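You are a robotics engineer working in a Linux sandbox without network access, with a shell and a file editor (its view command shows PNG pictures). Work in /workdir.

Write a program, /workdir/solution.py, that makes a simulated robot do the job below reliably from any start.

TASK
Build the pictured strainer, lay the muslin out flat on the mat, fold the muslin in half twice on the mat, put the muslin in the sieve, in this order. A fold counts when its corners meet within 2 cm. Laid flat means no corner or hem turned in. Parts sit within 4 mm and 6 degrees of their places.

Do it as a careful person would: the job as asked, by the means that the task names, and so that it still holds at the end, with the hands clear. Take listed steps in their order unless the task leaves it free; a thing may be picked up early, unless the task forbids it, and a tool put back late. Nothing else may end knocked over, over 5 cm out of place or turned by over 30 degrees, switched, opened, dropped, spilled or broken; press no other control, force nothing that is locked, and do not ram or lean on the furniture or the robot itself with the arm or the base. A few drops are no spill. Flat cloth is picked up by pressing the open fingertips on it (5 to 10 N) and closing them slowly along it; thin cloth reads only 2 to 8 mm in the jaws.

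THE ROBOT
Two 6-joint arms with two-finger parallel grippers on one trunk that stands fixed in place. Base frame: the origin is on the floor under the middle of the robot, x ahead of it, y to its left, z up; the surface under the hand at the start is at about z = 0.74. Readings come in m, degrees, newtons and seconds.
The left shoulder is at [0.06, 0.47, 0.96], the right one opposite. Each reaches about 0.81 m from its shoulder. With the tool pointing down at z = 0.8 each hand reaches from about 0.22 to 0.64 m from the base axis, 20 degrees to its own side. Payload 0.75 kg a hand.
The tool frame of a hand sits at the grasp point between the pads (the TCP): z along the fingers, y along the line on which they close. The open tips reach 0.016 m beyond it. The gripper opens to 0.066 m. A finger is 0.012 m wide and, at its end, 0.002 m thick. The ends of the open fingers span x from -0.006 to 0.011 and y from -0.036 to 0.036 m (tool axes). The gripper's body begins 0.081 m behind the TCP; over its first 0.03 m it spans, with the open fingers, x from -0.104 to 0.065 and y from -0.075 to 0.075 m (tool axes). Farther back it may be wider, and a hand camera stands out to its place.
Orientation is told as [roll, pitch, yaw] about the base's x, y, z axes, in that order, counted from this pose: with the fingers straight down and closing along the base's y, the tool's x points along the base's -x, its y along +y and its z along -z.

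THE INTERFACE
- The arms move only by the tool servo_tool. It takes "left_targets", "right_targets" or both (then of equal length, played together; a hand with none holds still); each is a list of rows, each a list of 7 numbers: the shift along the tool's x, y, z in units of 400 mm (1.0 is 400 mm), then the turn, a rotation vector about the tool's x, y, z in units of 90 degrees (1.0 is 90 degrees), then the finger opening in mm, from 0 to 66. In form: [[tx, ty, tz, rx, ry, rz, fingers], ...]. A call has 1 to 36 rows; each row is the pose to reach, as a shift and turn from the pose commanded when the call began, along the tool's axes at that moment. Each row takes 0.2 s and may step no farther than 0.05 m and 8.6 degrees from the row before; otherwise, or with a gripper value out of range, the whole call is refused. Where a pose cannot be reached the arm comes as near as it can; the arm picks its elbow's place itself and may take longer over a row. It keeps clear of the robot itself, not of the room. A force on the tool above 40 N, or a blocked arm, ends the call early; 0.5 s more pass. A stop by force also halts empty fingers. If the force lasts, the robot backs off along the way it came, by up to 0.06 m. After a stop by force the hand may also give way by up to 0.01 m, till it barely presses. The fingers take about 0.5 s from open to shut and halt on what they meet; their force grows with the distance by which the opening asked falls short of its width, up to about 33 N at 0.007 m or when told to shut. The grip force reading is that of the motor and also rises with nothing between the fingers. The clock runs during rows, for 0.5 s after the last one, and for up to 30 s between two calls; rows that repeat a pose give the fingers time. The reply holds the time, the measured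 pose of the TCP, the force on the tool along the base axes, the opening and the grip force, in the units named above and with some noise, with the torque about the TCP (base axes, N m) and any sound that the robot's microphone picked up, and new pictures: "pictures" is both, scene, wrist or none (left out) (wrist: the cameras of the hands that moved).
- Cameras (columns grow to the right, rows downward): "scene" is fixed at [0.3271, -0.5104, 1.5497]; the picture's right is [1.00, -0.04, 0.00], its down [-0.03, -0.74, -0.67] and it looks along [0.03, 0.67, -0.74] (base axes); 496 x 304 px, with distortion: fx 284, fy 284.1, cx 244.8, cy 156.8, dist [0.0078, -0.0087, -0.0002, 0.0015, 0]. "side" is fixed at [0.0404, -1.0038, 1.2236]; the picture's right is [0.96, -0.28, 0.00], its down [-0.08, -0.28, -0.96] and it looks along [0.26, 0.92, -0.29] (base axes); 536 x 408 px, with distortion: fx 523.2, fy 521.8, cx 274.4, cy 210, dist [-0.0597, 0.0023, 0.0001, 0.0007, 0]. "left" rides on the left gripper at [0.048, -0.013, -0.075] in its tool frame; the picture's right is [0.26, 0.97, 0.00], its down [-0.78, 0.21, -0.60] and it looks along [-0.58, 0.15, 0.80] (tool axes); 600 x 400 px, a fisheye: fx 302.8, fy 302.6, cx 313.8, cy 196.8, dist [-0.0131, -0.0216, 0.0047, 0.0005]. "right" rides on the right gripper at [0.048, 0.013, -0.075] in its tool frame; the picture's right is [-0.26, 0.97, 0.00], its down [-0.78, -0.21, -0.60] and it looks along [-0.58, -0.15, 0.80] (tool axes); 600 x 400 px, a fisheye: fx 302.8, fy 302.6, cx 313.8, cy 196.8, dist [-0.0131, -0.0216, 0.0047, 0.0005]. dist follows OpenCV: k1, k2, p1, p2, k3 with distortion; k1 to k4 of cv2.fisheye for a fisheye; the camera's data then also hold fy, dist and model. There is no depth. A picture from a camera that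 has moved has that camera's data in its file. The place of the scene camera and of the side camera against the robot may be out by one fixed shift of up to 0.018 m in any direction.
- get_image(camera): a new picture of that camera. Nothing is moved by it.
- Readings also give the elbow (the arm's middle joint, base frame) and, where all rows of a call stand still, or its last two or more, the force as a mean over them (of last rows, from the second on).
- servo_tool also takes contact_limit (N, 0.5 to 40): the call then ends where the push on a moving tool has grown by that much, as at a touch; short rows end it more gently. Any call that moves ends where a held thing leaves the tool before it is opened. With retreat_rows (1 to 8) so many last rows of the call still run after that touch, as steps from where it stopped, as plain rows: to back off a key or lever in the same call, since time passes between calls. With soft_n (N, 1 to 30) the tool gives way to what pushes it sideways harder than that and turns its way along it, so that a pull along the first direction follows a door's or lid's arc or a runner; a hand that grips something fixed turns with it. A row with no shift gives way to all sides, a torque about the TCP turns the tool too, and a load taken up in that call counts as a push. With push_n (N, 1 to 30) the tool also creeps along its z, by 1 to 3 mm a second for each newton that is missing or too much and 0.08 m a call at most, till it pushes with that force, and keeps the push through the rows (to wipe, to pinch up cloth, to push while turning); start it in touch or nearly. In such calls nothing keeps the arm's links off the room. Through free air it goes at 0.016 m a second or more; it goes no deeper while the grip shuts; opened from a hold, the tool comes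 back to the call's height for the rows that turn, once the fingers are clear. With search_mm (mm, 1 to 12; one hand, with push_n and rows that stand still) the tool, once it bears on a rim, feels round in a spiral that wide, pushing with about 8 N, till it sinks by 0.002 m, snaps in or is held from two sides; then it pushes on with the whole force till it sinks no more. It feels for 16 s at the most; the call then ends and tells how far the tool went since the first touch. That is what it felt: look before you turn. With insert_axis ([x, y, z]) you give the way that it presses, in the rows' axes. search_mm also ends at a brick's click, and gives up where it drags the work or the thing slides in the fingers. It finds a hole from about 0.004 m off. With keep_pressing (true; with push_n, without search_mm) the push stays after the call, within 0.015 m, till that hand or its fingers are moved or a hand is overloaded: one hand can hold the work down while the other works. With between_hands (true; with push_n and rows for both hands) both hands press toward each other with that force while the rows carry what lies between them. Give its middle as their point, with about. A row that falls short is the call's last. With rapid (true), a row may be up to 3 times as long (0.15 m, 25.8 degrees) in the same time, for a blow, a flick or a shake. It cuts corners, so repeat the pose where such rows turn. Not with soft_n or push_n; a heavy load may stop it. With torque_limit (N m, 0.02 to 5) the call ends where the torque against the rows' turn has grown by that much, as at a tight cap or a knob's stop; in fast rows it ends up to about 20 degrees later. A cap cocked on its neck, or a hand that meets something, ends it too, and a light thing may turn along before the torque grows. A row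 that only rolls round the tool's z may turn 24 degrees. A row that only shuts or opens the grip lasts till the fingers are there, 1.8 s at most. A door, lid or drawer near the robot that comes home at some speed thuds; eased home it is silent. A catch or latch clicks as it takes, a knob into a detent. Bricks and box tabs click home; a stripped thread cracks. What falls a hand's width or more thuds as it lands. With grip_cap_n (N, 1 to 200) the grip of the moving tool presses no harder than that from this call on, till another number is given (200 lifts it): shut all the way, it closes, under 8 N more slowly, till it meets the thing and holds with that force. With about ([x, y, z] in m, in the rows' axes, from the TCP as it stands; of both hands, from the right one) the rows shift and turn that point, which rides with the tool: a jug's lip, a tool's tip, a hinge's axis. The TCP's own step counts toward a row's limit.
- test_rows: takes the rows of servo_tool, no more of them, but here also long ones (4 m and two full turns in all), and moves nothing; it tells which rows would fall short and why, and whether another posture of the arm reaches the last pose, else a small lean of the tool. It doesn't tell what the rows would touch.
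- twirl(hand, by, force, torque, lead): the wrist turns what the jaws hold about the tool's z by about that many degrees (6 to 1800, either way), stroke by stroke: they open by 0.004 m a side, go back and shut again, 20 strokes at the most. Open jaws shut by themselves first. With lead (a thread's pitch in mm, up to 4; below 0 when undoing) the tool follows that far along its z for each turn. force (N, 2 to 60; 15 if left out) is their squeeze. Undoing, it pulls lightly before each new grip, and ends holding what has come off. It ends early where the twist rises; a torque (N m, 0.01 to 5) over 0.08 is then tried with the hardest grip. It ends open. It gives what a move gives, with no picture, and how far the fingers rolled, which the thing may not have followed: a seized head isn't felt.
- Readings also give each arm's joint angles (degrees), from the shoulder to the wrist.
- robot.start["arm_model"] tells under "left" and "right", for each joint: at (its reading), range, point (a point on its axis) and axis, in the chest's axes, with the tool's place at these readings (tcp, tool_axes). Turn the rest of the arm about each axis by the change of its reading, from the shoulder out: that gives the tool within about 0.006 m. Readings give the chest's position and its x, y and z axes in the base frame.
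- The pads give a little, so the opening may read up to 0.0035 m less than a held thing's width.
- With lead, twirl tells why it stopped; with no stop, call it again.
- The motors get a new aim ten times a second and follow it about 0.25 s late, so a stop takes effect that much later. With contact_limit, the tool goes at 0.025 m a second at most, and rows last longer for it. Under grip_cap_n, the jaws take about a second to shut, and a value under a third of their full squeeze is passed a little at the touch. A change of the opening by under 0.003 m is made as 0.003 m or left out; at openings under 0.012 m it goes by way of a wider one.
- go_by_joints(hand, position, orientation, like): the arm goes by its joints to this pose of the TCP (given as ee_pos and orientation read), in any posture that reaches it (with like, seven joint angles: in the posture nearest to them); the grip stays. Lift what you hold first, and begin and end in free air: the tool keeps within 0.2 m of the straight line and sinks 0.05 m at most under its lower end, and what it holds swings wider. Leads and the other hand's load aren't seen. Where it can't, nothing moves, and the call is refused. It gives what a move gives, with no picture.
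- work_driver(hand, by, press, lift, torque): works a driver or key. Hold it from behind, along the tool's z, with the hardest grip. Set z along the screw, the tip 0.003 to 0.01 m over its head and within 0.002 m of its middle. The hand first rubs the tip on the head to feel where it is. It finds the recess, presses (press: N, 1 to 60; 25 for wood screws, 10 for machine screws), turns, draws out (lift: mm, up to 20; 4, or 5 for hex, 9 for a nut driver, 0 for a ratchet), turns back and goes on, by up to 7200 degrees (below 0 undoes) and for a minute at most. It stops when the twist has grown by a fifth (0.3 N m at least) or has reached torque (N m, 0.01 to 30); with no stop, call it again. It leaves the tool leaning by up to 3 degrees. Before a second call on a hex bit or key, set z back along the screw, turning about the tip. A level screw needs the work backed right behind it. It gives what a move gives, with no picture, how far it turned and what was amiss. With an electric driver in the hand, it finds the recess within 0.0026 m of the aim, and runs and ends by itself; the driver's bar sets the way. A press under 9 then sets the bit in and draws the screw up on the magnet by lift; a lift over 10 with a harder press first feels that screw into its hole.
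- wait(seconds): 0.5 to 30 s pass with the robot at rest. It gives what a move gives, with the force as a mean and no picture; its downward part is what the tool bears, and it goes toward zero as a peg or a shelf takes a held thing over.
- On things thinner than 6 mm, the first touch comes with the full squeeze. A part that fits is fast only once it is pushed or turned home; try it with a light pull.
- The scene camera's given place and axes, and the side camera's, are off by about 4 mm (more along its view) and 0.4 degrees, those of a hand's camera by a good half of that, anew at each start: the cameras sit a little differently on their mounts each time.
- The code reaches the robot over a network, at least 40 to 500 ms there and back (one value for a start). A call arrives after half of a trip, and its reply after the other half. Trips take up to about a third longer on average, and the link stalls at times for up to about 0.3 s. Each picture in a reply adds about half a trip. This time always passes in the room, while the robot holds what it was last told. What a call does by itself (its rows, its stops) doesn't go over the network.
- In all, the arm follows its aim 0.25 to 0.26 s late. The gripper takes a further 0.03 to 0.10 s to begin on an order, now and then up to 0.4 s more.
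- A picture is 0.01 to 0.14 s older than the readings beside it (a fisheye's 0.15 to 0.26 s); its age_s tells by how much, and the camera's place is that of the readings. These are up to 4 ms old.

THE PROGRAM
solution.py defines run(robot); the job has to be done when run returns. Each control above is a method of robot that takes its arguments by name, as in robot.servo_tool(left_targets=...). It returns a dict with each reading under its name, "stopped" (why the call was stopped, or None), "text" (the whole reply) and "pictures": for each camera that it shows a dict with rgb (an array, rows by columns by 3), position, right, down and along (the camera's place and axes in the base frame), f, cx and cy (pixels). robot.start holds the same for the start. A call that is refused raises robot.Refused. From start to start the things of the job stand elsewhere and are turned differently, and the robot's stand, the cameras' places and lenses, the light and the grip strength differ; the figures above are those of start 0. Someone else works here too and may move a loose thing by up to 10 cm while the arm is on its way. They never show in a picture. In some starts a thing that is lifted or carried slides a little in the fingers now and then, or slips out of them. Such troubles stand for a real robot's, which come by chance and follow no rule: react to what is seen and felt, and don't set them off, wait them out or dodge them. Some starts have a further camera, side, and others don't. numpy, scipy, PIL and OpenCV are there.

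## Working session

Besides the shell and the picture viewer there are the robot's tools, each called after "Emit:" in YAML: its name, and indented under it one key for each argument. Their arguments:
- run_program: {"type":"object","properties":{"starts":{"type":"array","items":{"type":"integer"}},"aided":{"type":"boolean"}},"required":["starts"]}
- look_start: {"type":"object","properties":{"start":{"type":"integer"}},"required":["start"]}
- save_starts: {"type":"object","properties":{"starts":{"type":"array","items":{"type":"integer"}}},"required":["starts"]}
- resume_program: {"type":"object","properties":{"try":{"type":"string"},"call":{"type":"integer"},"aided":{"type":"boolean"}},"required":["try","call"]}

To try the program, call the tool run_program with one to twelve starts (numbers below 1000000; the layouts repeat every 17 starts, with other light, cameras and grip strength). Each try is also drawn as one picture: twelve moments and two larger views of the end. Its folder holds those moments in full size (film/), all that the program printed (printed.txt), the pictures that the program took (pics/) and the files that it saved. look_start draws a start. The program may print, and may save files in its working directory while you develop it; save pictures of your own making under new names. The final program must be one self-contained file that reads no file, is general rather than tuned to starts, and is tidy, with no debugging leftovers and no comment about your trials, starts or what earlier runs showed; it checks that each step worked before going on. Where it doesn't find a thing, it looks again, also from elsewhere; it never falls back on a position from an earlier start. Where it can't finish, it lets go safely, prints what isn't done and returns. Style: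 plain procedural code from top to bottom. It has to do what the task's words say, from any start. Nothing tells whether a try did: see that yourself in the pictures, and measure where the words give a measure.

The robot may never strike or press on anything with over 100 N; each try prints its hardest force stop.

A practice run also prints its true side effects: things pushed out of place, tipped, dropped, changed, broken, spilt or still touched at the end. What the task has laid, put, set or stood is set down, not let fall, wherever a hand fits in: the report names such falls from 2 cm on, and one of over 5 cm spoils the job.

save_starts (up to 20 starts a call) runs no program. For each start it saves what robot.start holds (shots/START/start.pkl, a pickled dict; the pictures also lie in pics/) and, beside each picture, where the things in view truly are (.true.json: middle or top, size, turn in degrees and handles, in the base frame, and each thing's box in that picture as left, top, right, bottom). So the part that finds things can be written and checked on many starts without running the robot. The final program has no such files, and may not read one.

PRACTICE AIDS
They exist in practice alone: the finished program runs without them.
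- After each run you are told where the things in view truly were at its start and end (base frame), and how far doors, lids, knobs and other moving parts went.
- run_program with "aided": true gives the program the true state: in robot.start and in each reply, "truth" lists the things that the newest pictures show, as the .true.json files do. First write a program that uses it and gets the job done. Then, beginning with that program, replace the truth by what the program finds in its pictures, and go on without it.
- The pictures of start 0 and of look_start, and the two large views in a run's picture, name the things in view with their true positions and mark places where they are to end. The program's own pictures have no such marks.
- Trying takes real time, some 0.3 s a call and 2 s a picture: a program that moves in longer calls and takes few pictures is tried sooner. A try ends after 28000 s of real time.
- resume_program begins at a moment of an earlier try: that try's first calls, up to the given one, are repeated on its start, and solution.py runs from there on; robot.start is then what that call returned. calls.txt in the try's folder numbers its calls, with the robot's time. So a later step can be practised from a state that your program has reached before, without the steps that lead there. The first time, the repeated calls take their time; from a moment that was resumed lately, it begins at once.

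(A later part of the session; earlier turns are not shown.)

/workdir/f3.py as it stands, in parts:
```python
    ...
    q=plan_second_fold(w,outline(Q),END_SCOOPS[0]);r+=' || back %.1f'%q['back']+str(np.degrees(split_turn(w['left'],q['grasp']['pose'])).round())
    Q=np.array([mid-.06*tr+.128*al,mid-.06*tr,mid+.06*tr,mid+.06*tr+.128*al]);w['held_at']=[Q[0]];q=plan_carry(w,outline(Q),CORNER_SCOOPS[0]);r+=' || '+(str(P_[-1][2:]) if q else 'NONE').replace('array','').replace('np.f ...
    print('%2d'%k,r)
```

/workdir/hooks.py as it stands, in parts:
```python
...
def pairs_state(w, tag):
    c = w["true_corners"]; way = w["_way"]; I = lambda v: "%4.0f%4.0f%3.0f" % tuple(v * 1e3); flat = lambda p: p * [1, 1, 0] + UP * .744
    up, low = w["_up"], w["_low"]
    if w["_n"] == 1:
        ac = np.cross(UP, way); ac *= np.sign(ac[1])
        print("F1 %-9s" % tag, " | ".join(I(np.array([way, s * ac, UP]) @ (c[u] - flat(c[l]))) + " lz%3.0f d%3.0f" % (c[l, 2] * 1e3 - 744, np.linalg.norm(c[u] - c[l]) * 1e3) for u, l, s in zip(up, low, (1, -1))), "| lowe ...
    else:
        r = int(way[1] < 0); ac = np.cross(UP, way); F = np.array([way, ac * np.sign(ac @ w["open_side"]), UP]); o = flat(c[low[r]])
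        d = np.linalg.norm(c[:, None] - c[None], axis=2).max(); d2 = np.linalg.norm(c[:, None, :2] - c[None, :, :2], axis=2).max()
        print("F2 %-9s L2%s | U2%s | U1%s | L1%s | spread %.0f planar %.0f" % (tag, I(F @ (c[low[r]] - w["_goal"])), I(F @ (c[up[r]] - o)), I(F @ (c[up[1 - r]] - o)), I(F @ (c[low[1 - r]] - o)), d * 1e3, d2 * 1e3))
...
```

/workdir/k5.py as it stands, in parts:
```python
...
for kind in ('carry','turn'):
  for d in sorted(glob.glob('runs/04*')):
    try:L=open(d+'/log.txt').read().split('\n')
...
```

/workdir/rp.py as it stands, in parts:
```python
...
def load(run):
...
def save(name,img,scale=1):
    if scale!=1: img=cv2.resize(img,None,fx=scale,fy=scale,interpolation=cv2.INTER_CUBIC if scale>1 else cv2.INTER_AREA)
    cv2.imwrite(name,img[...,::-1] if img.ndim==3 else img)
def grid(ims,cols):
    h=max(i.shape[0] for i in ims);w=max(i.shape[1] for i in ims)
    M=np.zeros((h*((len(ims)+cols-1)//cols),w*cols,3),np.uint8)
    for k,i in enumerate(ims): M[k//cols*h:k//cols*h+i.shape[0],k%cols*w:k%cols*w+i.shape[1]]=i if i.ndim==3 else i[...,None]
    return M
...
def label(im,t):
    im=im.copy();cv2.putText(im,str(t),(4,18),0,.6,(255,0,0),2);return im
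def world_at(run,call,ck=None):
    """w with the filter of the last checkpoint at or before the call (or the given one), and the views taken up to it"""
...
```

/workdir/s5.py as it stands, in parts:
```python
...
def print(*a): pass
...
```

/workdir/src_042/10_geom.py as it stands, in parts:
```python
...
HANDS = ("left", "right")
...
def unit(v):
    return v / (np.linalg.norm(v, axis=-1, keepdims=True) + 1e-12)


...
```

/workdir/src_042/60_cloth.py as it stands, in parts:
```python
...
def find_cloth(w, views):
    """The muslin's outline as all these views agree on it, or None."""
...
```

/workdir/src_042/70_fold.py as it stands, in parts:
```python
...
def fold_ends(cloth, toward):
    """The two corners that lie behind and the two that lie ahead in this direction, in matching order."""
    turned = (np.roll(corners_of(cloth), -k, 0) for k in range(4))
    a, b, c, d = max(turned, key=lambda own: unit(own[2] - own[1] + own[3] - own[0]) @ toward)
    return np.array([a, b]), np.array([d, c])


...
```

```bash
cd /workdir && sed -i "s#runs/04\*#runs/04[12]*#" k5.py && python3 k5.py | sort -k1,1 -k10,10 -s; grep -h "cloth seen" runs/040_start3[469]/log.txt | tail -3; grep -h "F1 seen" runs/040_start34/log.txt | head -2;  grep -h "\] turn" runs/040_start34/log.txt | head -2
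```

```text
carry 041 52 .### tab 0.038 index 2 parity 0 moved at pinch [ 0. -1.  3.] at lift [ 0. -1.  3.]
carry 041 52 .### tab 0.046 index 2 parity 0 moved at pinch [ 1. -2.  4.] at lift [ 1. -2.  4.]
carry 041 52 .### tab 0.05 index 2 parity 0 moved at pinch [-1. -2.  6.] at lift [-1. -2.  7.]
carry 041 53 ..## tab 0.038 index 0 parity 0 moved at pinch [-7. -2.  3.] at lift [-7. -2.  3.]
carry 041 53 #### tab 0.046 index 0 parity 0 moved at pinch [-28.  -3.  26.] at lift [-59.  -5.  75.]
carry 041 57 .### tab 0.038 index 2 parity 0 moved at pinch [  2. -11.   0.] at lift [  2. -11.   0.]
carry 041 61 .### tab 0.038 index 2 parity 0 moved at pinch [ 2. -8.  7.] at lift [ 2. -8.  7.]
carry 041 61 #### tab 0.046 index 2 parity 0 moved at pinch [  5. -45.  25.] at lift [ 11. -75.  70.]
carry 041 62 ..## tab 0.038 index 2 parity 0 moved at pinch [ 1. -8.  0.] at lift [ 1. -8.  0.]
carry 042 64 .### tab 0.038 index 2 parity 0 moved at pinch [ 4. -5.  0.] at lift [ 4. -5.  0.]
carry 042 64 .### tab 0.046 index 2 parity 0 moved at pinch [  3. -13.   0.] at lift [  3. -13.   0.]
carry 042 69 .### tab 0.038 index 2 parity 0 moved at pinch [ 2. -7.  6.] at lift [ 2. -7.  6.]
carry 042 69 .### tab 0.046 index 2 parity 0 moved at pinch [ 3. -7.  8.] at lift [ 3. -7.  8.]
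carry 042 71 .### tab 0.038 index 0 parity 0 moved at pinch [  4. -10.   0.] at lift [  4. -10.   0.]
carry 042 71 #### tab 0.046 index 0 parity 0 moved at pinch [  6. -45.  28.] at lift [  9. -77.  73.]
carry 042 73 .### tab 0.038 index 2 parity 0 moved at pinch [ -1. -10.   0.] at lift [ -1. -10.   0.]
carry 042 73 .### tab 0.046 index 2 parity 0 moved at pinch [ 2. -5.  0.] at lift [ 2. -5.  0.]
carry 041 55 #### tab 0.038 index 3 parity 1 moved at pinch [-25.  -4.  24.] at lift [-54.   3.  72.]
carry 041 59 #### tab 0.038 index 1 parity 1 moved at pinch [  5. -39.  27.] at lift [  9. -69.  72.]
carry 041 60 #### tab 0.038 index 3 parity 1 moved at pinch [-35.   0.  30.] at lift [-65.   0.  78.]
carry 042 63 .### tab 0.038 index 3 parity 1 moved at pinch [ 1. -2.  0.] at lift [ 1. -2.  0.]
carry 042 63 #### tab 0.046 index 3 parity 1 moved at pinch [  2. -31.  28.] at lift [  3. -62.  73.]
carry 042 65 ..## tab 0.038 index 1 parity 1 moved at pinch [ 3. -7.  3.] at lift [ 3. -7.  3.]
carry 042 66 #### tab 0.038 index 3 parity 1 moved at pinch [ -2. -36.  30.] at lift [ -2. -66.  76.]
carry 042 67 #### tab 0.038 index 1 parity 1 moved at pinch [  5. -43.  30.] at lift [  8. -72.  75.]
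carry 042 70 #### tab 0.038 index 1 parity 1 moved at pinch [  3. -35.  28.] at lift [  8. -65.  71.]
turn 041 55 ..#. tab 0.027 index 0 parity 0 moved at pinch [0. 1. 1.] at lift [0. 1. 1.]
turn 041 55 ..## tab 0.033 index 0 parity 0 moved at pinch [ 3. 17. 17.] at lift [45. 53. 51.]
turn 041 55 ..## tab 0.036 index 0 parity 0 moved at pinch [ 8. 17. 21.] at lift [35. 43. 55.]
turn 041 59 ..## tab 0.027 index 2 parity 0 moved at pinch [14.  8. 10.] at lift [39. 33. 57.]
turn 041 60 ..## tab 0.027 index 0 parity 0 moved at pinch [ 9.  9. 19.] at lift [42. 42. 61.]
turn 042 63 ..## tab 0.027 index 0 parity 0 moved at pinch [23. 18. 37.] at lift [46. 47. 66.]
turn 042 65 ..## tab 0.027 index 2 parity 0 moved at pinch [12. 13. 25.] at lift [40. 48. 63.]
turn 042 66 ..## tab 0.027 index 2 parity 0 moved at pinch [13.  1. 18.] at lift [40. 27. 57.]
turn 042 67 ..## tab 0.027 index 2 parity 0 moved at pinch [38. 13. 48.] at lift [45. 39. 70.]
turn 042 68 ..#. tab 0.027 index 2 parity 0 moved at pinch [7. 6. 0.] at lift [6. 6. 0.]
turn 042 68 ..#. tab 0.033 index 2 parity 0 moved at pinch [9. 8. 0.] at lift [8. 9. 0.]
turn 042 68 ..#. tab 0.036 index 2 parity 0 moved at pinch [ 9. 12.  0.] at lift [ 8. 13.  0.]
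turn 042 70 ..## tab 0.027 index 2 parity 0 moved at pinch [13. 20. 22.] at lift [40. 53. 59.]
turn 042 72 ..## tab 0.033 index 0 parity 0 moved at pinch [15. 10. 25.] at lift [37. 32. 56.]
turn 041 52 ..## tab 0.027 index 1 parity 1 moved at pinch [22. 19. 24.] at lift [58. 52. 61.]
turn 041 53 ..## tab 0.027 index 3 parity 1 moved at pinch [ 4. 10. 18.] at lift [19. 40. 61.]
turn 041 53 ..#. tab 0.033 index 3 parity 1 moved at pinch [0. 1. 7.] at lift [-1.  1.  7.]
turn 041 53 ..## tab 0.036 index 3 parity 1 moved at pinch [10. 35. 51.] at lift [39. 72. 80.]
turn 041 56 ..## tab 0.027 index 3 parity 1 moved at pinch [-7. 12. 14.] at lift [ 6. 39. 56.]
turn 041 56 ..## tab 0.033 index 3 parity 1 moved at pinch [-3. 12. 16.] at lift [14. 39. 57.]
turn 041 56 ..## tab 0.036 index 3 parity 1 moved at pinch [12. 15. 21.] at lift [30. 38. 53.]
turn 041 57 ..## tab 0.027 index 3 parity 1 moved at pinch [17. 16. 28.] at lift [44. 45. 64.]
turn 041 61 ..## tab 0.027 index 3 parity 1 moved at pinch [13. -1. 16.] at lift [39. 38. 60.]
turn 041 62 ..## tab 0.027 index 3 parity 1 moved at pinch [31. 15. 35.] at lift [67. 45. 68.]
turn 042 64 ..#. tab 0.027 index 3 parity 1 moved at pinch [7. 7. 0.] at lift [7. 7. 0.]
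turn 042 64 ..## tab 0.033 index 3 parity 1 moved at pinch [16.  7. 24.] at lift [40. 31. 56.]
turn 042 69 ..#. tab 0.027 index 3 parity 1 moved at pinch [4. 5. 0.] at lift [4. 4. 0.]
turn 042 69 ..## tab 0.033 index 3 parity 1 moved at pinch [21. 21. 30.] at lift [45. 50. 65.]
turn 042 71 ..## tab 0.027 index 1 parity 1 moved at pinch [12. 14. 29.] at lift [41. 52. 69.]
turn 042 73 ..## tab 0.027 index 3 parity 1 moved at pinch [19. 14. 23.] at lift [47. 46. 60.]
[ 94 276.1]   cloth seen [[0.263, -0.036, 0.745], [0.264, -0.039, 0.745], [0.415, 0.135, 0.75], [0.428, 0.138, 0.759]] 0.46 0.765 [0.003 0.23  0.016 0.24 ]
[107 309.4]   cloth seen [[0.265, -0.035, 0.745], [0.27, -0.036, 0.745], [0.415, 0.138, 0.749], [0.429, 0.14, 0.758]] 0.47 0.765 [0.005 0.227 0.017 0.24 ]
[133 375.3]   cloth seen [[0.396, 0.12, 0.758], [0.421, 0.131, 0.755], [0.413, 0.144, 0.747], [0.431, 0.143, 0.754]] 0.27 0.782 [0.027 0.017 0.019 0.042]
[111 327.2] F1 seen        -4 -11 17 lz  3 |  -15  13 12 lz 18 | lower [[0.435, 0.135], [0.285, -0.046]] 0.236
[135 394.4] F1 seen        -1  -9 18 lz  2 |   -1   2  7 lz  2 | lower [[0.435, 0.136], [0.276, -0.046]] 0.242
[135 394.4] turn left (-0.008, 0.024, 0.024, 0.0033) 0.0 0.6 [0.6 0.8 0. ]
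[144 419.5] turned [ 1.2446 -0.3877  1.0861] 0.0021
```

```bash
cd /workdir && cat > v1.py <<'E'
from rp import *
run='runs/042_start69'
s,L=load(run)
ims=[]
ks=[k for k,(n,a,r) in enumerate(L) if r.get('pictures')]
print([(k,round(L[k][2]['t']),list(L[k][2]['pictures'])) for k in ks][-22:])
sel=[k for k in ks if 722<L[k][2]['t']<800]
for k in sel:
    for c,p in L[k][2]['pictures'].items():
        if c=='left': ims.append(label(p['rgb'],'%d %d'%(k,L[k][2]['t'])))
save('v.png',grid(ims[:6],3))
E
python3 v1.py
```

```text
Traceback (most recent call last):
  File "/workdir/v1.py", line 6, in <module>
    print([(k,round(L[k][2]['t']),list(L[k][2]['pictures'])) for k in ks][-22:])
                    ~~~~~~~^^^^^
KeyError: 't'
```

View /workdir/v.png

```text
The path /workdir/v.png does not exist. Please provide a valid path.
```

```bash
cd /workdir && cat > v1.py <<'E'
from rp import *
run='runs/042_start69'
s,L=load(run)
ims=[]
ks=[k for k,(n,a,r) in enumerate(L) if r.get('pictures')]
for k in ks:
    if 232<k<268:
        for c,p in L[k][2]['pictures'].items():
            if c=='left': ims.append(label(p['rgb'],'%d'%k))
print(len(ims))
save('v.png',grid(ims[:6],3))
E
python3 v1.py
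```

```text
7
```

View /workdir/v.png

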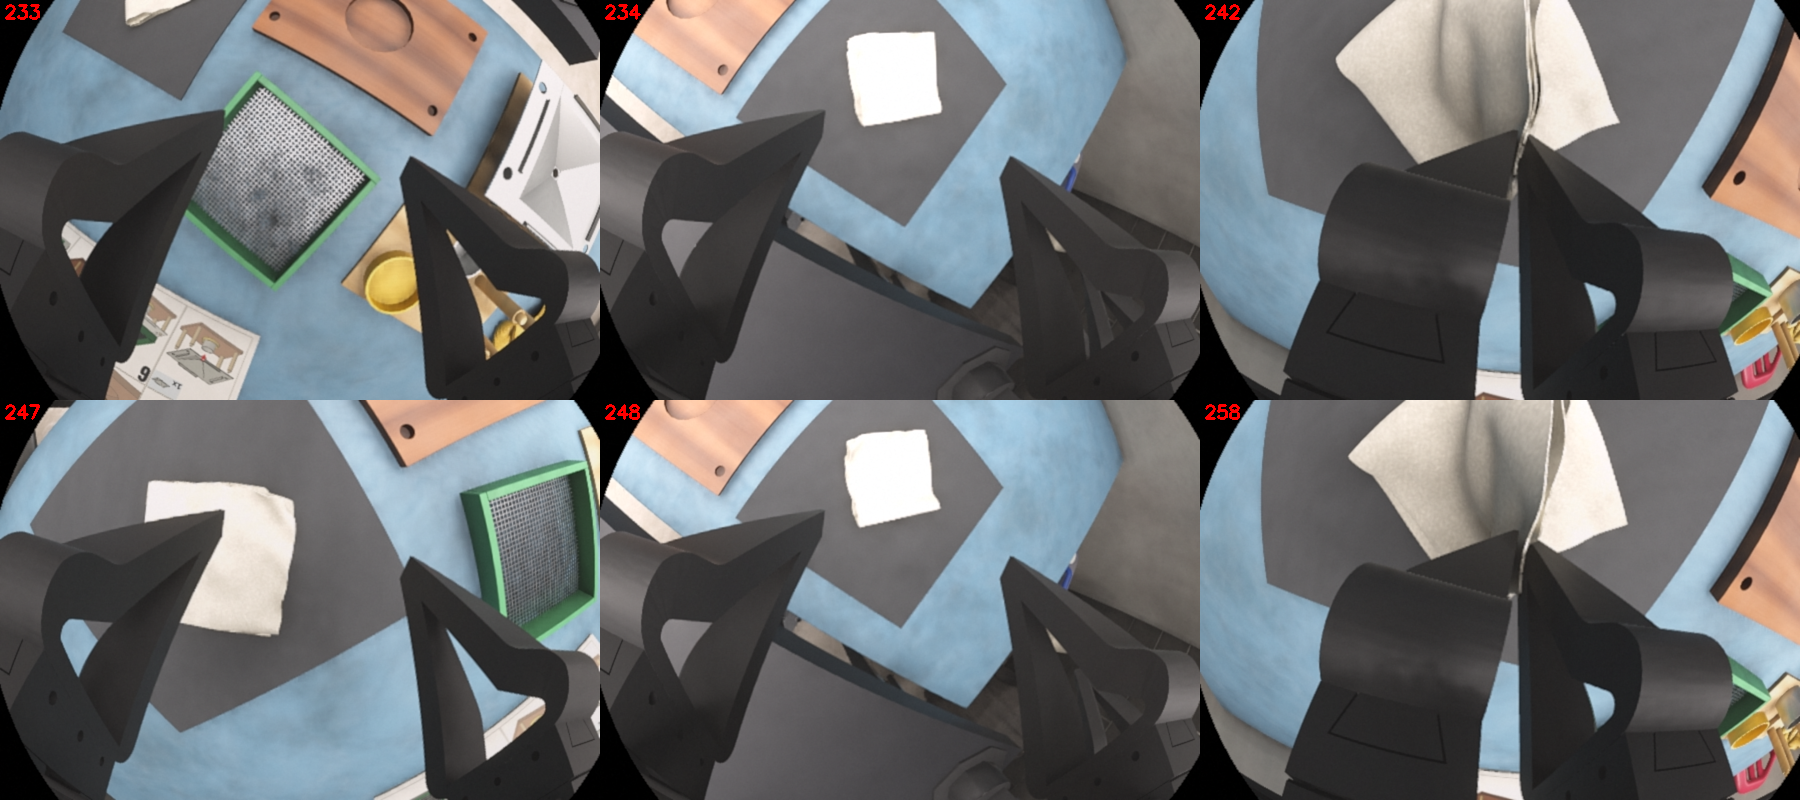

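```bash
cd /workdir && cat > v1.py <<'E'
from rp import *
ims=[]
for run,k,box in (('runs/042_start69',242,(100,0,450,230)),('runs/042_start69',258,(100,0,450,230)),('runs/042_start69',247,(110,50,330,260))):
    s,L=load(run)
    p=L[k][2]['pictures']['left']['rgb'][box[1]:box[3],box[0]:box[2]]
    p=(255*(p/255.)**2.2).astype(np.uint8)
    ims.append(cv2.resize(p,None,fx=2.6,fy=2.6,interpolation=cv2.INTER_CUBIC))
s,L=load('runs/042_start74')
n=0
for k,(nm,a,r) in enumerate(L):
    if 'right' in r.get('pictures',{}) and k>20 and n<1:
        n+=1; p=r['pictures']['right']['rgb'][0:230,150:500]; p=(255*(p/255.)**2.2).astype(np.uint8); ims.append(cv2.resize(p,None,fx=2.6,fy=2.6,interpolation=cv2.INTER_CUBIC))
save('v.png',grid(ims,2))
E
python3 v1.py
```

```text
(no output)
```

View /workdir/v.png

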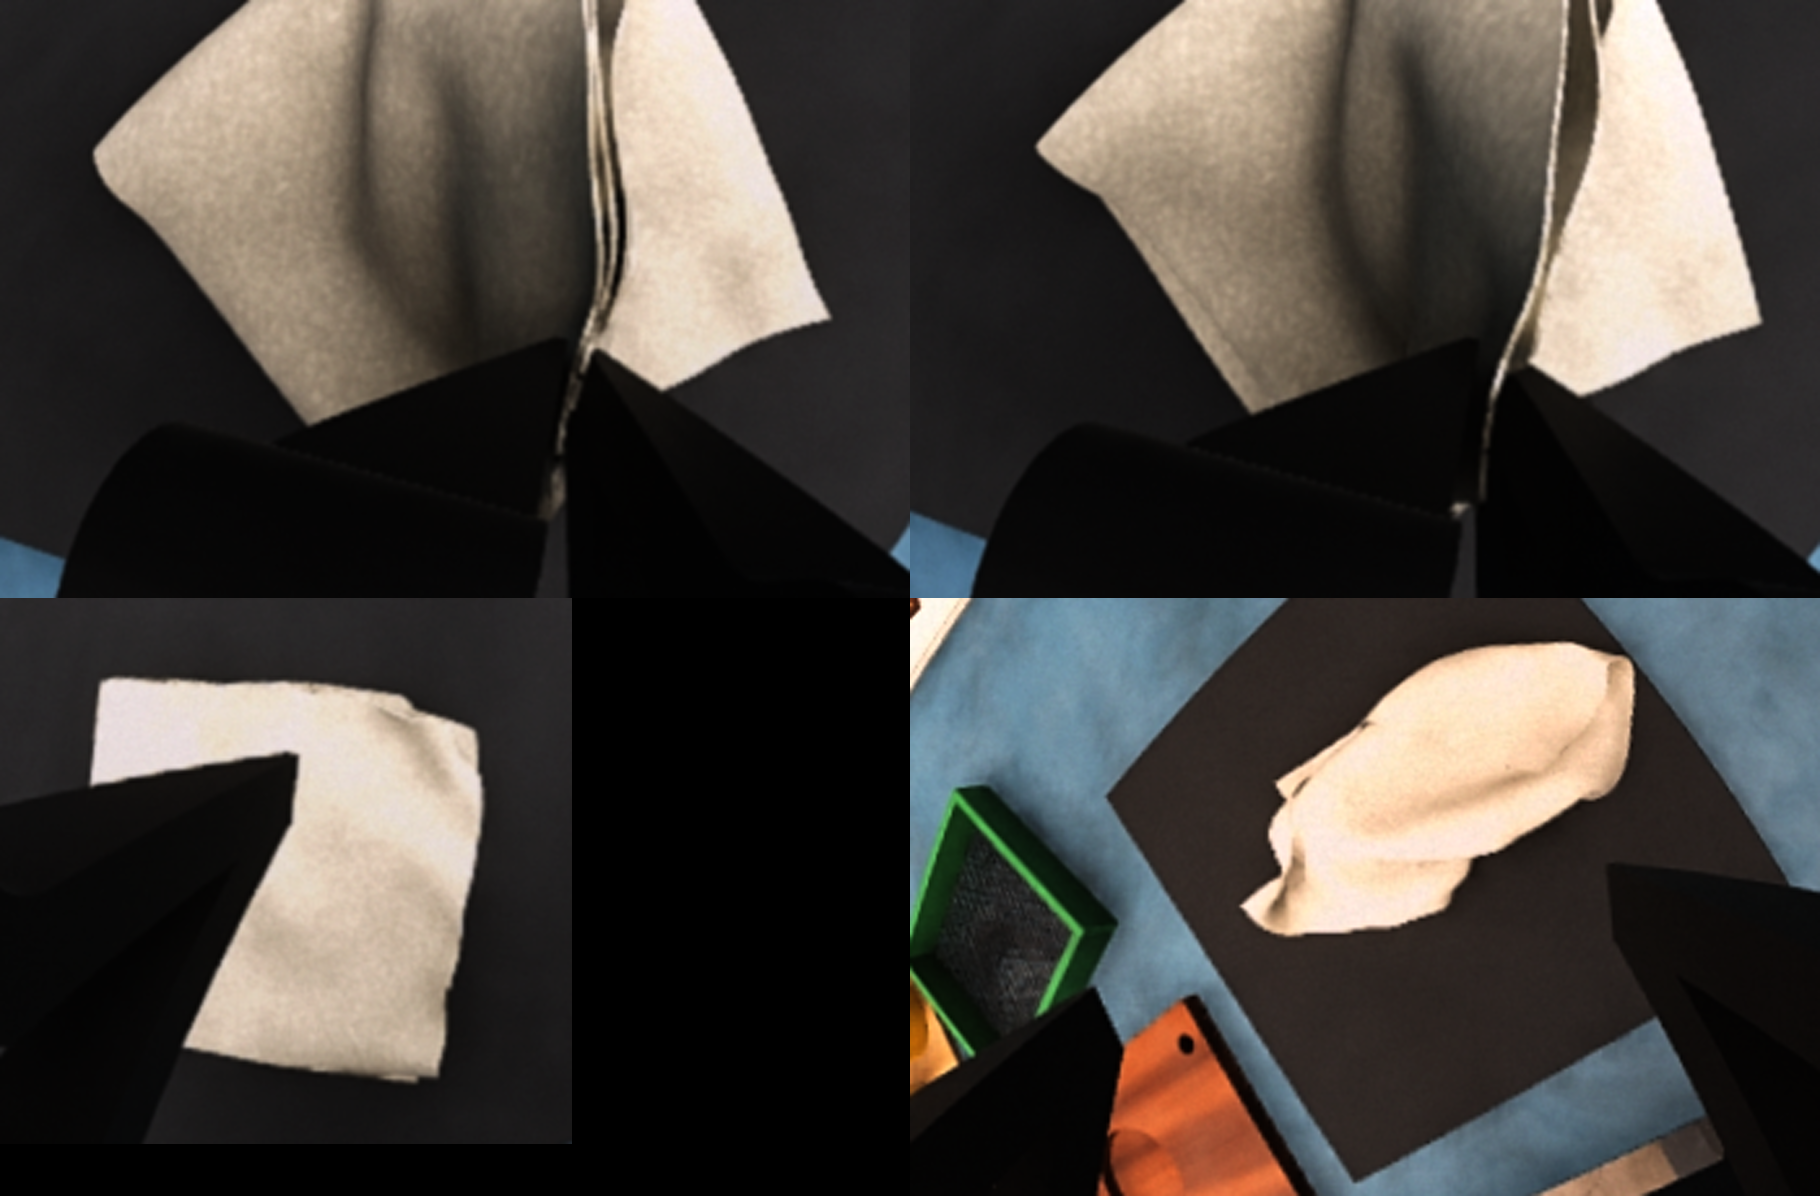

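```bash
cd /workdir && python3 - <<'E'
import cv2,numpy as np
ims=[cv2.imread(f'runs/042_start{k}/corners.png') for k in (63,64,66,67,69,72,73)]
W=max(i.shape[1] for i in ims)
M=np.vstack([np.pad(i,((0,0),(0,W-i.shape[1]),(0,0))) for i in ims])
cv2.imwrite('v.png',M[:,:1980]);print(M.shape)
E
```

```text
(1260, 2160, 3)
```

View /workdir/v.png

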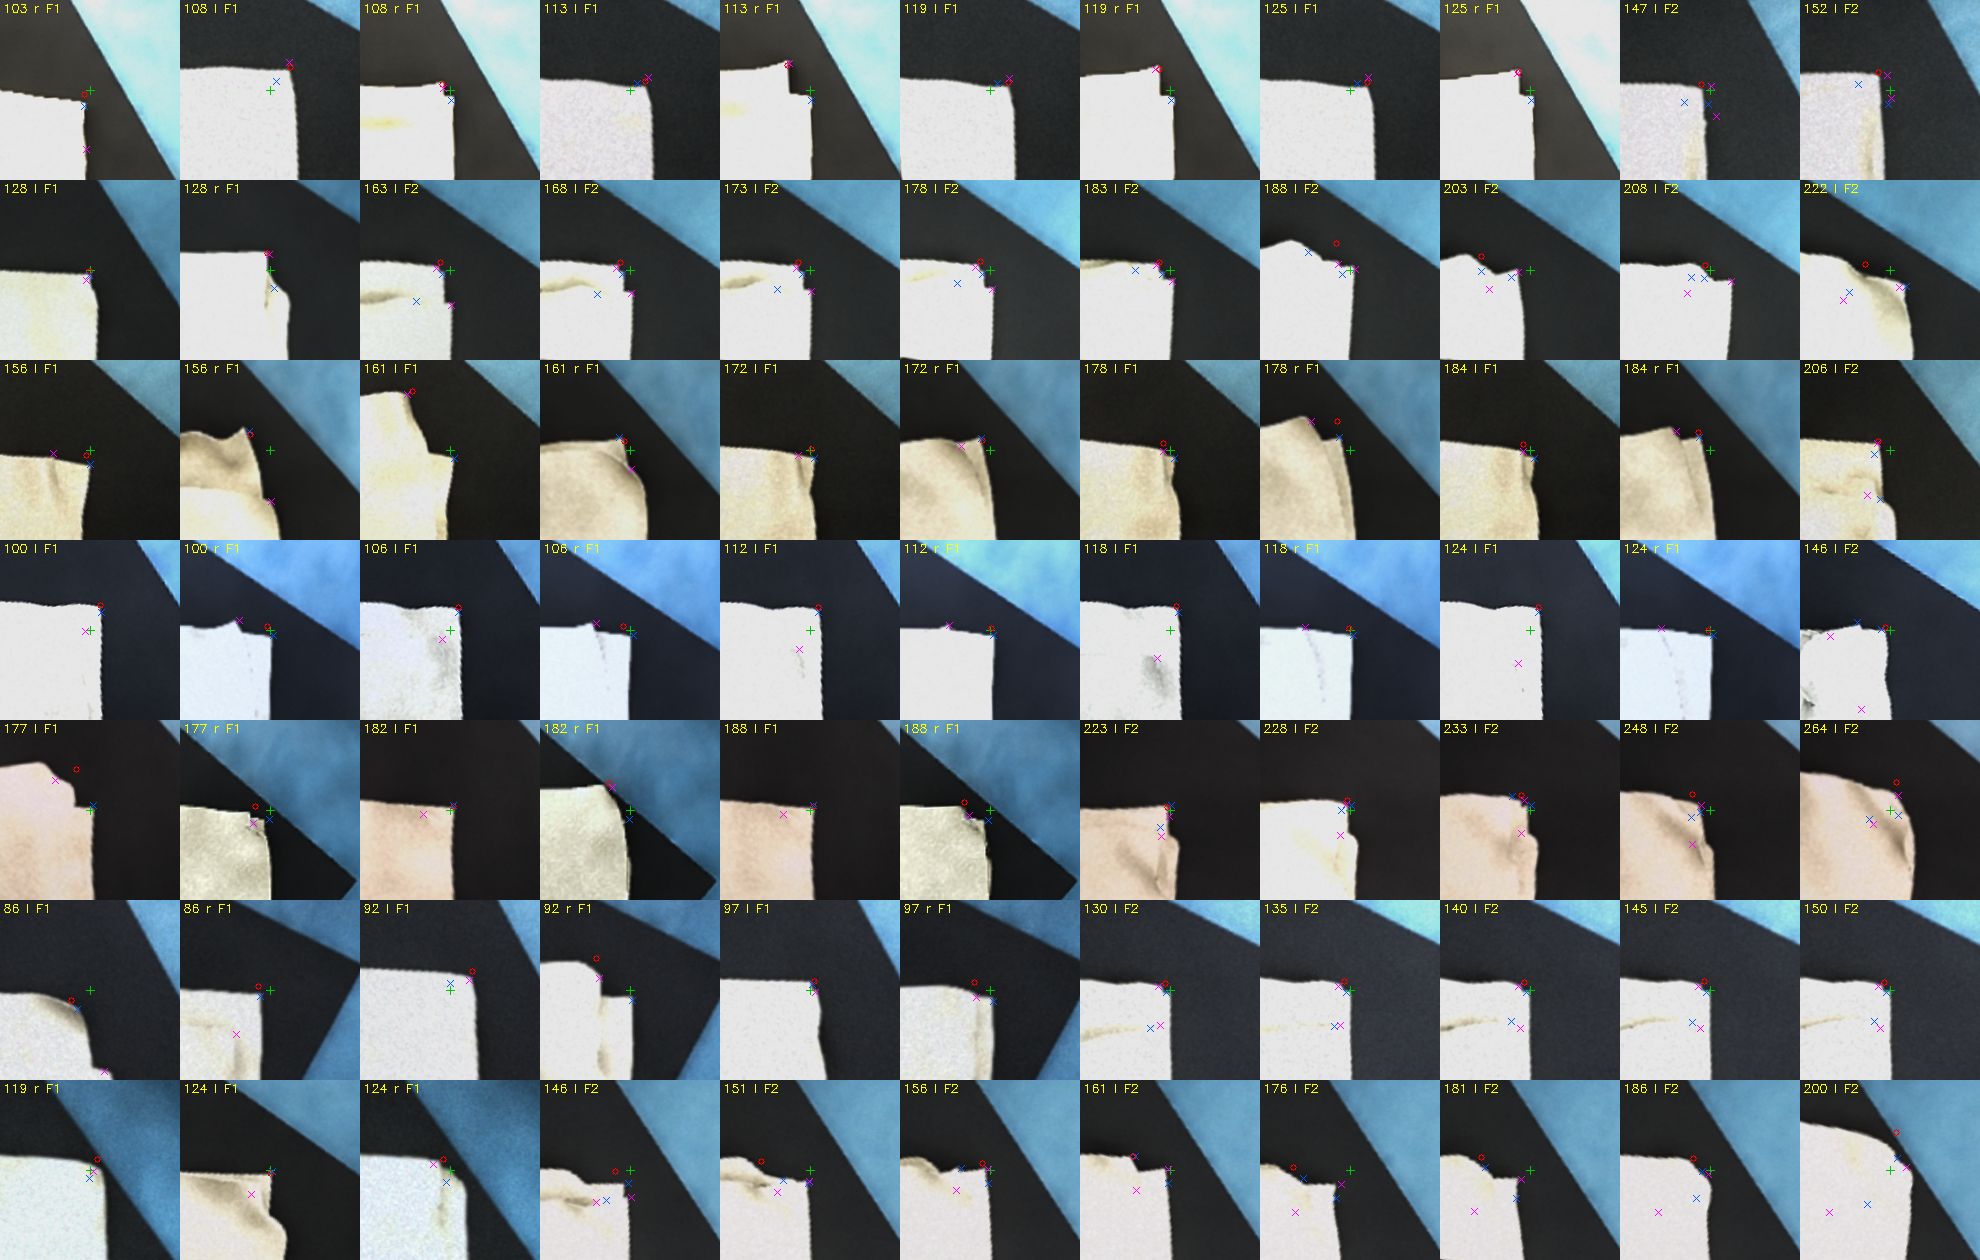

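```bash
cd /workdir; sed -n 50,70p rp.py; cat > k6.py <<'E'
from rp import *
import re,ast
for d in sorted(glob.glob('runs/04[12]*')):
    L=open(d+'/log.txt').read().split('\n'); lows=[]
    for i,l in enumerate(L):
        t=l.split('] ',1)[-1].strip()
        if t.startswith('lower 0.'):
            call=int(l[1:4]); j=max(k for k in range(i) if 'F1 seen' in L[k]); seen_call=int(L[j][1:4])
            est={m[0]:np.array(eval(m[1])) for m in re.findall(r"\('(\w+)', array\((\[[^\]]*\])\)",t)}
            f1=[x for x in L[j:] if '] F1 ' in x]
            n=next((k for k,x in enumerate(f1) if k and ('F1 seen' in x)),len(f1)-1)
            lo=lambda x:np.array(ast.literal_eval(x[x.index('[['):x.index(']]')+2]))
            first,second,final=lo(f1[0]),lo(f1[1]),lo(f1[n])
            lz=[float(x) for x in re.findall(r'lz *(-?\d+)',f1[0])]; lz2=[float(x) for x in re.findall(r'lz *(-?\d+)',f1[n])]
            w,views=world_at(d,seen_call)[:2]
            ks=sorted(views)
            vs=[views[k] for k in ks if k[0]==seen_call] if isinstance(ks[0],tuple) else None
            cloth=find_cloth(w,vs)
            way=unit(np.r_[-np.cos(-.7),-np.sin(-.7),0]); closed,hem=fold_ends(cloth,way); hem=hem[np.argsort(-hem[:,1])]
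            s=d[5:8]+' '+d[-2:]
            for k,h in enumerate(HANDS):
                A=np.c_[way,unit(hem[k]-hem[1-k])][:2]
                I=lambda v:'%4.0f%4.0f'%tuple(v@A*1e3)
                s+=' || local%s line%s moved%s lz %2.0f>%2.0f'%(I(est[h][:2]-final[k]),I(hem[k][:2]-final[k]),I(final[k]-first[k]),lz[k],lz2[k])
            print(s)
E
python3 k6.py; grep -h -A0 "zone" runs/040*/log.txt | wc -l; for d in runs/04*; do grep -E "\] (carry|turn) |zone|F2 lifted" $d/log.txt | awk '/carry/{k="carry"} /turn/{k="turn"} /F2 lifted/{l=$0} /zone/{print k, $NF/$(NF-1), substr(l,25,70)}'; done | sort -k1,1 -k2,2g | awk '$2>0.001' | cut -c1-110
```

```text
        for h in HANDS:
            if h in r.get('pictures',{}): views[k,h]=make_view(w,h,r['pictures'][h]); views[k,h]['truth']=r.get('truth')
    return w,views,L
041 52 || local  -0  -2 line  -2  -0 moved   1   1 lz  5> 2 || local  -2  -4 line  -0  -2 moved   1   1 lz 10> 6
041 53 || local  -0  -0 line 319 398 moved   0   0 lz  1> 1 || local   2   2 line 243-226 moved  -6   4 lz 21> 9
041 54 || local   2   1 line 361 432 moved   0   0 lz  1> 1 || local  -3   3 line 195-184 moved  -3   5 lz 23>18
041 55 || local   1  -3 line  60  -4 moved   0   3 lz  1> 1 || local  -2  -2 line 108  22 moved  -1   1 lz  7> 4
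041 56 || local  -9  -9 line 129 137 moved   1   1 lz  1> 1 || local   1  -1 line  -2   2 moved  -1   1 lz  1> 1
041 57 || local  -4  -1 line  -3   2 moved   0   0 lz  1> 1 || local   1  -2 line  -5  -2 moved   1   1 lz  3> 3
041 59 || local  -2  -8 line   2  -5 moved  -1  10 lz  1> 1 || local  -1  -2 line   3   1 moved   7   1 lz 17> 7
041 60 || local  -4  -2 line 117  58 moved  -1   0 lz  8> 7 || local  -5  -4 line  23 -23 moved  -1   1 lz  6> 5
041 61 || local   0  -4 line   3  -2 moved  -0   6 lz  1> 1 || local   1  -1 line   2   2 moved   1  -0 lz 11> 7
041 62 || local   1  -1 line  -3   0 moved   0   0 lz  1> 1 || local  -1  -4 line   2   4 moved   2   1 lz 12> 6
042 63 || local  -3  -4 line  -4   1 moved  -1   2 lz  1> 1 || local   5  -1 line   1  -1 moved   1   1 lz  5> 1
042 64 || local   2   1 line   3   1 moved   1  -1 lz  1> 1 || local   9  -2 line  12   5 moved   1   1 lz  7> 7
042 65 || local   3   2 line  36  14 moved   7   9 lz  8> 6 || local   4 -10 line -62 -20 moved  -1   9 lz  1> 1
042 66 || local   4  -2 line   6  -1 moved   0   0 lz  4> 2 || local  -6   3 line -13   4 moved   4   3 lz 16> 1
042 67 || local  -9  -4 line   5  -9 moved  27  29 lz 18> 8 || local   3  -2 line   4  -1 moved   0   0 lz  3> 4
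042 68 || local   8  -3 line   4  -0 moved   1   1 lz  1> 1 || local  -1  -0 line   0  -0 moved   0   0 lz  1> 1
042 69 || local  -3  -2 line   1  -3 moved   1   2 lz 10> 4 || local   4  -2 line   3  -4 moved   2   4 lz 11> 5
042 70 || local  -2   0 line   1   1 moved  12   5 lz 19> 6 || local   1  -6 line   0  -2 moved   1   3 lz 11> 8
042 71 || local   3  -0 line   6  -1 moved   0   0 lz  1> 1 || local   3  -2 line   4  -0 moved   3   2 lz  6> 1
042 72 || local  -3  -0 line   2   2 moved   8   4 lz 18> 7 || local   6  -2 line   4   1 moved  -1   1 lz  1> 1
042 73 || local   1  -1 line   0  -4 moved   0   0 lz  1> 1 || local   6   2 line   6   8 moved   3   1 lz 10> 9
042 74 || local  -3  12 line  14 -10 moved   2  14 lz 23> 1 || local   3   2 line   3   3 moved   2  -4 lz  2> 2
41
carry 0.169279  L2   6 -15  1 | U2  -1   5  6 | U1 -46 -36 81 | L1 -48 -23 92 | sprea
carry 0.367601  L2   7 -10  3 | U2 -42 -41 77 | U1 -45 -40 77 | L1 -59 -27 81 | sprea
carry 0.37037  L2 -10  -9  6 | U2   4  -9 11 | U1 -29 -42 76 | L1 -20 -56 85 | sprea
carry 0.578125  L2  -8  -3  1 | U2 -30 -40 69 | U1 -35 -34 78 | L1 -28 -44 72 | sprea
carry 0.62963  L2  -3 -10  1 | U2 -46 -40 71 | U1 -49 -38 90 | L1 -36 -52 82 | sprea
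carry 0.63354  L2  -4  -3  4 | U2 -29 -47 79 | U1 -36 -41 96 | L1 -29 -47 96 | sprea
carry 0.634615  L2  -4  -4  6 | U2 -34 -45 83 | U1 -43 -39 98 | L1 -31 -45103 | sprea
carry 0.635514  L2 -11 -20  1 | U2 -33 -41 71 | U1 -43 -35 77 | L1 -36 -39 84 | sprea
carry 0.691358  L2 -17 -12  1 | U2 -31 -45 61 | U1 -39 -39 74 | L1 -36 -42 75 | sprea
carry 0.739938  L2  -9  -6  1 | U2 -32 -47 73 | U1 -45 -32 90 | L1 -45 -34 95 | sprea
carry 0.746914  L2  -6  -4  8 | U2 -32 -51 78 | U1 -41 -46 97 | L1 -33 -49104 | sprea
carry 0.771605  L2  -6  -9  1 | U2  -3  -1  9 | U1 -34 -44 80 | L1 -49 -15 72 | sprea
carry 0.815625  L2  -3 -16  1 | U2 -46 -39 82 | U1 -48 -38 87 | L1 -50 -38 94 | sprea
carry 0.833856  L2 -14  -7  1 | U2 -40 -44 69 | U1 -43 -39 93 | L1 -34 -51 84 | sprea
carry 0.85625  L2  -2  -5  8 | U2 -49 -35 69 | U1 -40 -44 69 | L1 -38 -47 75 | sprea
carry 0.93125  L2  -5 -11  9 | U2 -52 -39 69 | U1 -43 -49 71 | L1 -43 -48 83 | sprea
carry 0.962382  L2  -3 -10  8 | U2 -47 -38 71 | U1 -42 -45 94 | L1 -51 -34 79 | sprea
carry 1  L2  -7 -11  4 | U2 -13  15  3 | U1 -36 -44 72 | L1 -47 -20 74 | sprea
turn 0.0185759  L2  -0  -5  7 | U2  -9 -25 11 | U1-153  -1 53 | L1-185  -8 74 | sprea
turn 0.0438871  L2  -1  -6  1 | U2 -23  10  5 | U1-158 -10 94 | L1-166 -15 83 | sprea
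turn 0.109375  L2   8  -6  6 | U2  -1  10  4 | U1-162  -1 72 | L1-174   5 65 | sprea
turn 0.115265  L2   6 -15  1 | U2  -2   7  8 | U1-202   4 71 | L1-206   7 76 | sprea
turn 0.181818  L2  -4  -7  1 | U2  -7  13 10 | U1-145  -7 65 | L1-184  -6 62 | sprea
turn 0.357143  L2   2  -8  3 | U2  -6  18  6 | U1-177  -0 59 | L1-196 -19 55 | sprea
turn 0.399371  L2  -3  -6  1 | U2  -7  13 10 | U1-159 -16 82 | L1-170  -2 55 | sprea
turn 0.46875  L2  -2  -6  1 | U2 -18   8  5 | U1-201  -3 68 | L1-202  -5 70 | sprea
turn 0.71875  L2   1 -12  1 | U2 -13   4 13 | U1-164  10 72 | L1-203 -13 58 | sprea
turn 0.725857  L2   5 -14  1 | U2  -5   8  6 | U1-190  11 72 | L1-243   8  1 | sprea
turn 0.727273  L2  12 -17  1 | U2  -4   9  7 | U1-195  14 64 | L1-224  15  1 | sprea
turn 0.854037  L2  -4  -4  1 | U2   2  -2  1 | U1-184   5 62 | L1-232 -14  7 | sprea
turn 0.91195  L2   5 -15  1 | U2  -4   9  6 | U1-195  10 66 | L1-232   9  1 | sprea
turn 0.940439  L2  14  -4 14 | U2 -11   9  5 | U1-188  -3 69 | L1-239   3  1 | sprea
turn 0.962382  L2   2  -0  4 | U2 -15  -5  4 | U1-171  -4 68 | L1-239  -8  5 | sprea
turn 0.96875  L2  -2  -6  1 | U2 -20   9  5 | U1-177  -1 80 | L1-245  -4  8 | sprea
turn 0.996885  L2  -2  -9  1 | U2  -9  -2 22 | U1-170  -6 75 | L1-232   3  1 | sprea
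turn 1  L2   1  -7  2 | U2  -5  17  6 | U1-178   0 55 | L1-245   1  1 | sprea
turn 1  L2   2 -12  1 | U2 -14   4 13 | U1-148   7 82 | L1-192  -4 54 | sprea
turn 1  L2  -0 -12  1 | U2  -9   4 13 | U1-157  13 71 | L1-207 -11 57 | sprea
turn 1  L2  -4  -6  1 | U2  -7  12 10 | U1-156 -11 57 | L1-238   0  5 | sprea
```

```bash
cd /workdir && for k in 72 64 70 71; do echo == $k; sed -n '/F2 lifted/,/FOLDED\|AGAIN/p' runs/042_start$k/log.txt | grep -E "down|dragged left|F2 (rel|drag|down)|turned|stroked" | grep -v cloth | tail -n 26 | sed -e 's/np.float64//g' -e 's/  */ /g' | cut -c1-130; done
```

```text
== 72
[122 349.7] turned [ 0.2985 -0.0073 -1.6247] 0.0022
[122 349.7] F2 down L2 -1 -2 7 | U2 3 -4 8 | U1 -23 -3 22 | L1 -59 -19 20 | spread 65 planar 64
[124 359.6] stroked ('left', array([ 1.4139, 2.0196, -0.9185]), array([-2.3, 3. , -0.1]))
[125 361.6] F2 released L2 -1 -2 6 | U2 3 -4 9 | U1 -17 -3 9 | L1 -22 -7 17 | spread 27 planar 26
[127 368.5] down ('left', (4.4), (-0.4))
[128 370.6] dragged left [7. 9. 0.] [ 1. 0.7 -0.8] 1.3
[129 372.6] F2 dragged L2 -1 -2 6 | U2 3 -4 9 | U1 -17 -3 9 | L1 -18 -8 16 | spread 23 planar 21
[132 383.8] down ('left', (3.3), (3.4))
[133 385.8] dragged left [7. 9. 0.] [-0.2 0.7 -0.2] 4.3
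[134 387.8] F2 dragged L2 -1 -2 6 | U2 3 -4 9 | U1 -17 -3 8 | L1 -17 -6 16 | spread 21 planar 20
[137 398.9] down ('left', (3.0), (3.3))
[138 400.9] dragged left [7. 9. 0.] [ 1.2 -0.1 0.2] 1.0
[139 402.8] F2 dragged L2 -1 -2 6 | U2 3 -4 9 | U1 -18 -3 8 | L1 -14 -7 15 | spread 21 planar 21
[142 413.9] down ('left', (3.0), (4.4))
[143 416.0] dragged left [7. 9. 0.] [-0.4 -1. 0.1] 2.7
[144 417.8] F2 dragged L2 -1 -2 6 | U2 3 -4 9 | U1 -18 -3 9 | L1 -15 -7 15 | spread 21 planar 21
[147 429.0] down ('left', (3.3), (2.0))
[148 431.0] dragged left [7. 9. 0.] [-1. -0.6 -0.3] 6.3
[149 432.9] F2 dragged L2 -1 -2 6 | U2 3 -4 9 | U1 -18 -3 9 | L1 -14 -6 14 | spread 21 planar 21
[152 444.0] down ('left', (3.1), (4.2))
[153 446.1] dragged left [7. 9. 0.] [-0.1 -0.1 -0.1] 1.5
[154 448.0] F2 dragged L2 -1 -2 6 | U2 3 -4 9 | U1 -22 -3 10 | L1 -9 -8 15 | spread 25 planar 25
[157 459.3] down ('left', (3.1), (3.6))
[158 461.4] dragged left [7. 9. 0.] [1. 0.3 0.2] 1.0
[159 463.2] F2 dragged L2 -1 -2 6 | U2 3 -4 9 | U1 -20 -3 10 | L1 -6 -10 11 | spread 23 planar 23
== 64
[161 541.1] dragged left [8. 9. 0.] [0.3 0.3 0.4] 0.0
[162 543.4] F2 dragged L2 -2 -4 1 | U2 3 -3 1 | U1 -15 5 7 | L1 -14 -13 5 | spread 21 planar 20
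[165 556.0] down ('left', (4.4), (1.1))
[166 558.5] dragged left [8. 9. 0.] [0.9 1.4 0.3] 0.2
[167 560.7] F2 dragged L2 -2 -4 1 | U2 3 -3 1 | U1 -10 5 6 | L1 -10 -12 5 | spread 17 planar 17
[170 573.1] down ('left', (4.3), (0.5))
[171 575.6] dragged left [8. 9. 0.] [ 1.6 0.7 -0. ] 1.1
[172 577.8] F2 dragged L2 -2 -4 1 | U2 3 -3 1 | U1 -8 4 6 | L1 -7 -13 5 | spread 17 planar 17
[175 590.3] down ('left', (3.4), (3.6))
[176 592.7] dragged left [8. 9. 0.] [1.4 1. 0.3] 2.7
[177 595.0] F2 dragged L2 -2 -4 1 | U2 3 -4 1 | U1 -8 5 5 | L1 -5 -13 6 | spread 18 planar 18
[180 607.4] down ('left', (3.4), (3.6))
[181 609.8] dragged left [8. 9. 0.] [ 0.3 -0.2 -0.1] 3.0
[182 612.0] F2 dragged L2 -2 -4 1 | U2 4 -3 1 | U1 -3 5 6 | L1 2 -13 6 | spread 19 planar 19
[185 624.7] down ('left', (3.7), (1.0))
[186 627.1] dragged left [8. 9. 0.] [2.2 0.5 0.4] 0.6
[187 629.3] F2 dragged L2 -2 -4 1 | U2 5 -2 0 | U1 2 6 5 | L1 11 -17 4 | spread 25 planar 25
[201 677.2] stroked ('left', array([ 0.36 , -0.0038, -1.4823]), array([ 1.7, -1.1, -0.9]))
[205 690.7] down ('left', (3.6), (3.0))
[206 693.5] dragged left [-16. 15. -0.] [ 0. -0.2 0.1] 3.2
[207 695.7] F2 dragged L2 -4 -9 1 | U2 -8 -2 2 | U1 -2 20 2 | L1 -1 6 2 | spread 22 planar 22
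[212 720.4] down ('left', (4.2), (7.0))
[220 743.2] stroked ('left', array([-0.5603, 0.3283, -1.5763]), array([ 0.6, 0. , -0.1]))
[224 756.7] down ('left', (3.4), (4.1))
[225 759.1] dragged left [8. 9. 0.] [2.6 1.2 0.7] 0.6
[226 761.3] F2 dragged L2 -11 -20 1 | U2 -4 -2 2 | U1 3 26 2 | L1 12 27 11 | spread 34 planar 33
== 70
[140 419.6] turned [-0.057 -0.9426 0.9582] 0.0021
[140 419.6] F2 down L2 -2 -1 6 | U2 1 -1 9 | U1 -10 -9 5 | L1 -25 -4 17 | spread 27 planar 26
[142 424.7] stroked ('left', array([-0.5258, 1.4295, -0.4093]), array([-1.5, 2.8, -0.7]))
[143 426.7] F2 released L2 -2 -1 4 | U2 1 -1 8 | U1 -10 -5 4 | L1 -17 -6 14 | spread 21 planar 18
[145 433.3] down ('left', (3.1), (2.6))
[146 435.3] dragged left [ 7. 10. 0.] [0.4 0.1 0.3] 2.8
[147 437.1] F2 dragged L2 -2 -1 3 | U2 1 -0 3 | U1 -2 -4 4 | L1 -8 -6 12 | spread 14 planar 11
[150 448.0] down ('left', (3.3), (6.8))
[151 450.0] dragged left [ 7. 10. 0.] [ 0.4 -0.5 0.2] 3.5
[152 451.7] F2 dragged L2 -3 0 2 | U2 5 -1 2 | U1 3 -4 3 | L1 2 -7 10 | spread 11 planar 8
[155 462.7] down ('left', (3.5), (4.5))
[156 464.7] dragged left [ 7. 10. 0.] [-0.1 -0.3 0.3] 2.0
[157 466.6] F2 dragged L2 -3 0 2 | U2 7 -1 2 | U1 8 -4 2 | L1 10 -10 7 | spread 15 planar 14
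[171 513.8] F2 down L2 241 94 14 | U2 7 -2 12 | U1 9 -3 12 | L1 21 -6 29 | spread 26 planar 21
[176 523.9] down ('left', (-1.7), (-0.5))
[177 525.5] down ('left', (-0.7), (0.1))
[178 527.0] down ('left', (2.9), (5.3))
== 71
[129 423.7] turned [-0.0511 -0.6786 0.4336] 0.0017
[129 423.7] F2 down L2 3 -7 1 | U2 -5 4 7 | U1 -22 -0 7 | L1 -26 -4 19 | spread 32 planar 26
[131 429.4] stroked ('left', array([-0.3493, 0.4862, -1.0429]), array([ 1.7, -1.6, 0.3]))
[132 431.7] F2 released L2 3 -7 1 | U2 -4 4 7 | U1 -21 0 3 | L1 -26 -2 13 | spread 29 planar 26
[134 439.0] down ('left', (3.0), (5.5))
[135 441.3] dragged left [ 7. 10. 0.] [-0.3 -0.8 0.5] 3.6
[136 443.3] F2 dragged L2 3 -7 1 | U2 -4 4 7 | U1 -17 -0 3 | L1 -19 -0 11 | spread 21 planar 19
[139 455.2] down ('left', (3.6), (1.3))
[140 457.4] dragged left [ 7. 10. 0.] [-0.4 -0.9 0.2] 3.5
[141 459.5] F2 dragged L2 3 -7 1 | U2 2 3 6 | U1 -8 -2 4 | L1 -9 -4 11 | spread 14 planar 13
[155 505.1] stroked ('left', array([-0.1743, -0.9943, -0.9396]), array([ 1.8, -2. , -1. ]))
[159 518.2] down ('left', (3.0), (4.4))
[160 520.4] dragged left [ 7. 10. 0.] [-0.8 -0.7 0.5] 2.3
[161 522.5] F2 dragged L2 -1 -15 1 | U2 1 -2 5 | U1 3 5 8 | L1 4 3 16 | spread 16 planar 6
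[166 545.8] down ('left', (4.4), (4.2))
[174 568.9] F2 down L2 263 93 14 | U2 3 -1 19 | U1 -2 1 32 | L1 -6 -2 37 | spread 24 planar 9
[179 580.2] down ('left', (-0.4), (-1.0))
[180 582.1] down ('left', (0.0), (1.5))
[181 584.0] down ('left', (3.6), (3.5))
```

```bash
cd /workdir && cat > v1.py <<'E'
from rp import *
ims=[]
for st,ks in ((72,(130,150)),(64,(163,183)),(66,(206,211)),(69,(223,233)),(70,None),(71,None)):
    run='runs/042_start%d'%st
    s,L=load(run)
    if ks is None:
        ks=[int(l[1:4]) for l in open(run+'/log.txt') if 'overhang left' in l][2:4]
    for k in ks:
        while 'left' not in L[k][2].get('pictures',{}): k-=1
        p=L[k][2]['pictures']['left']['rgb'][10:260,130:430]
        p=(255*(p/255.)**2.5).astype(np.uint8)
        ims.append(label(cv2.resize(p,None,fx=1.6,fy=1.6,interpolation=cv2.INTER_CUBIC),'%d %d'%(st,k)))
save('v.png',grid(ims,4))
E
python3 v1.py
```

```text
(no output)
```

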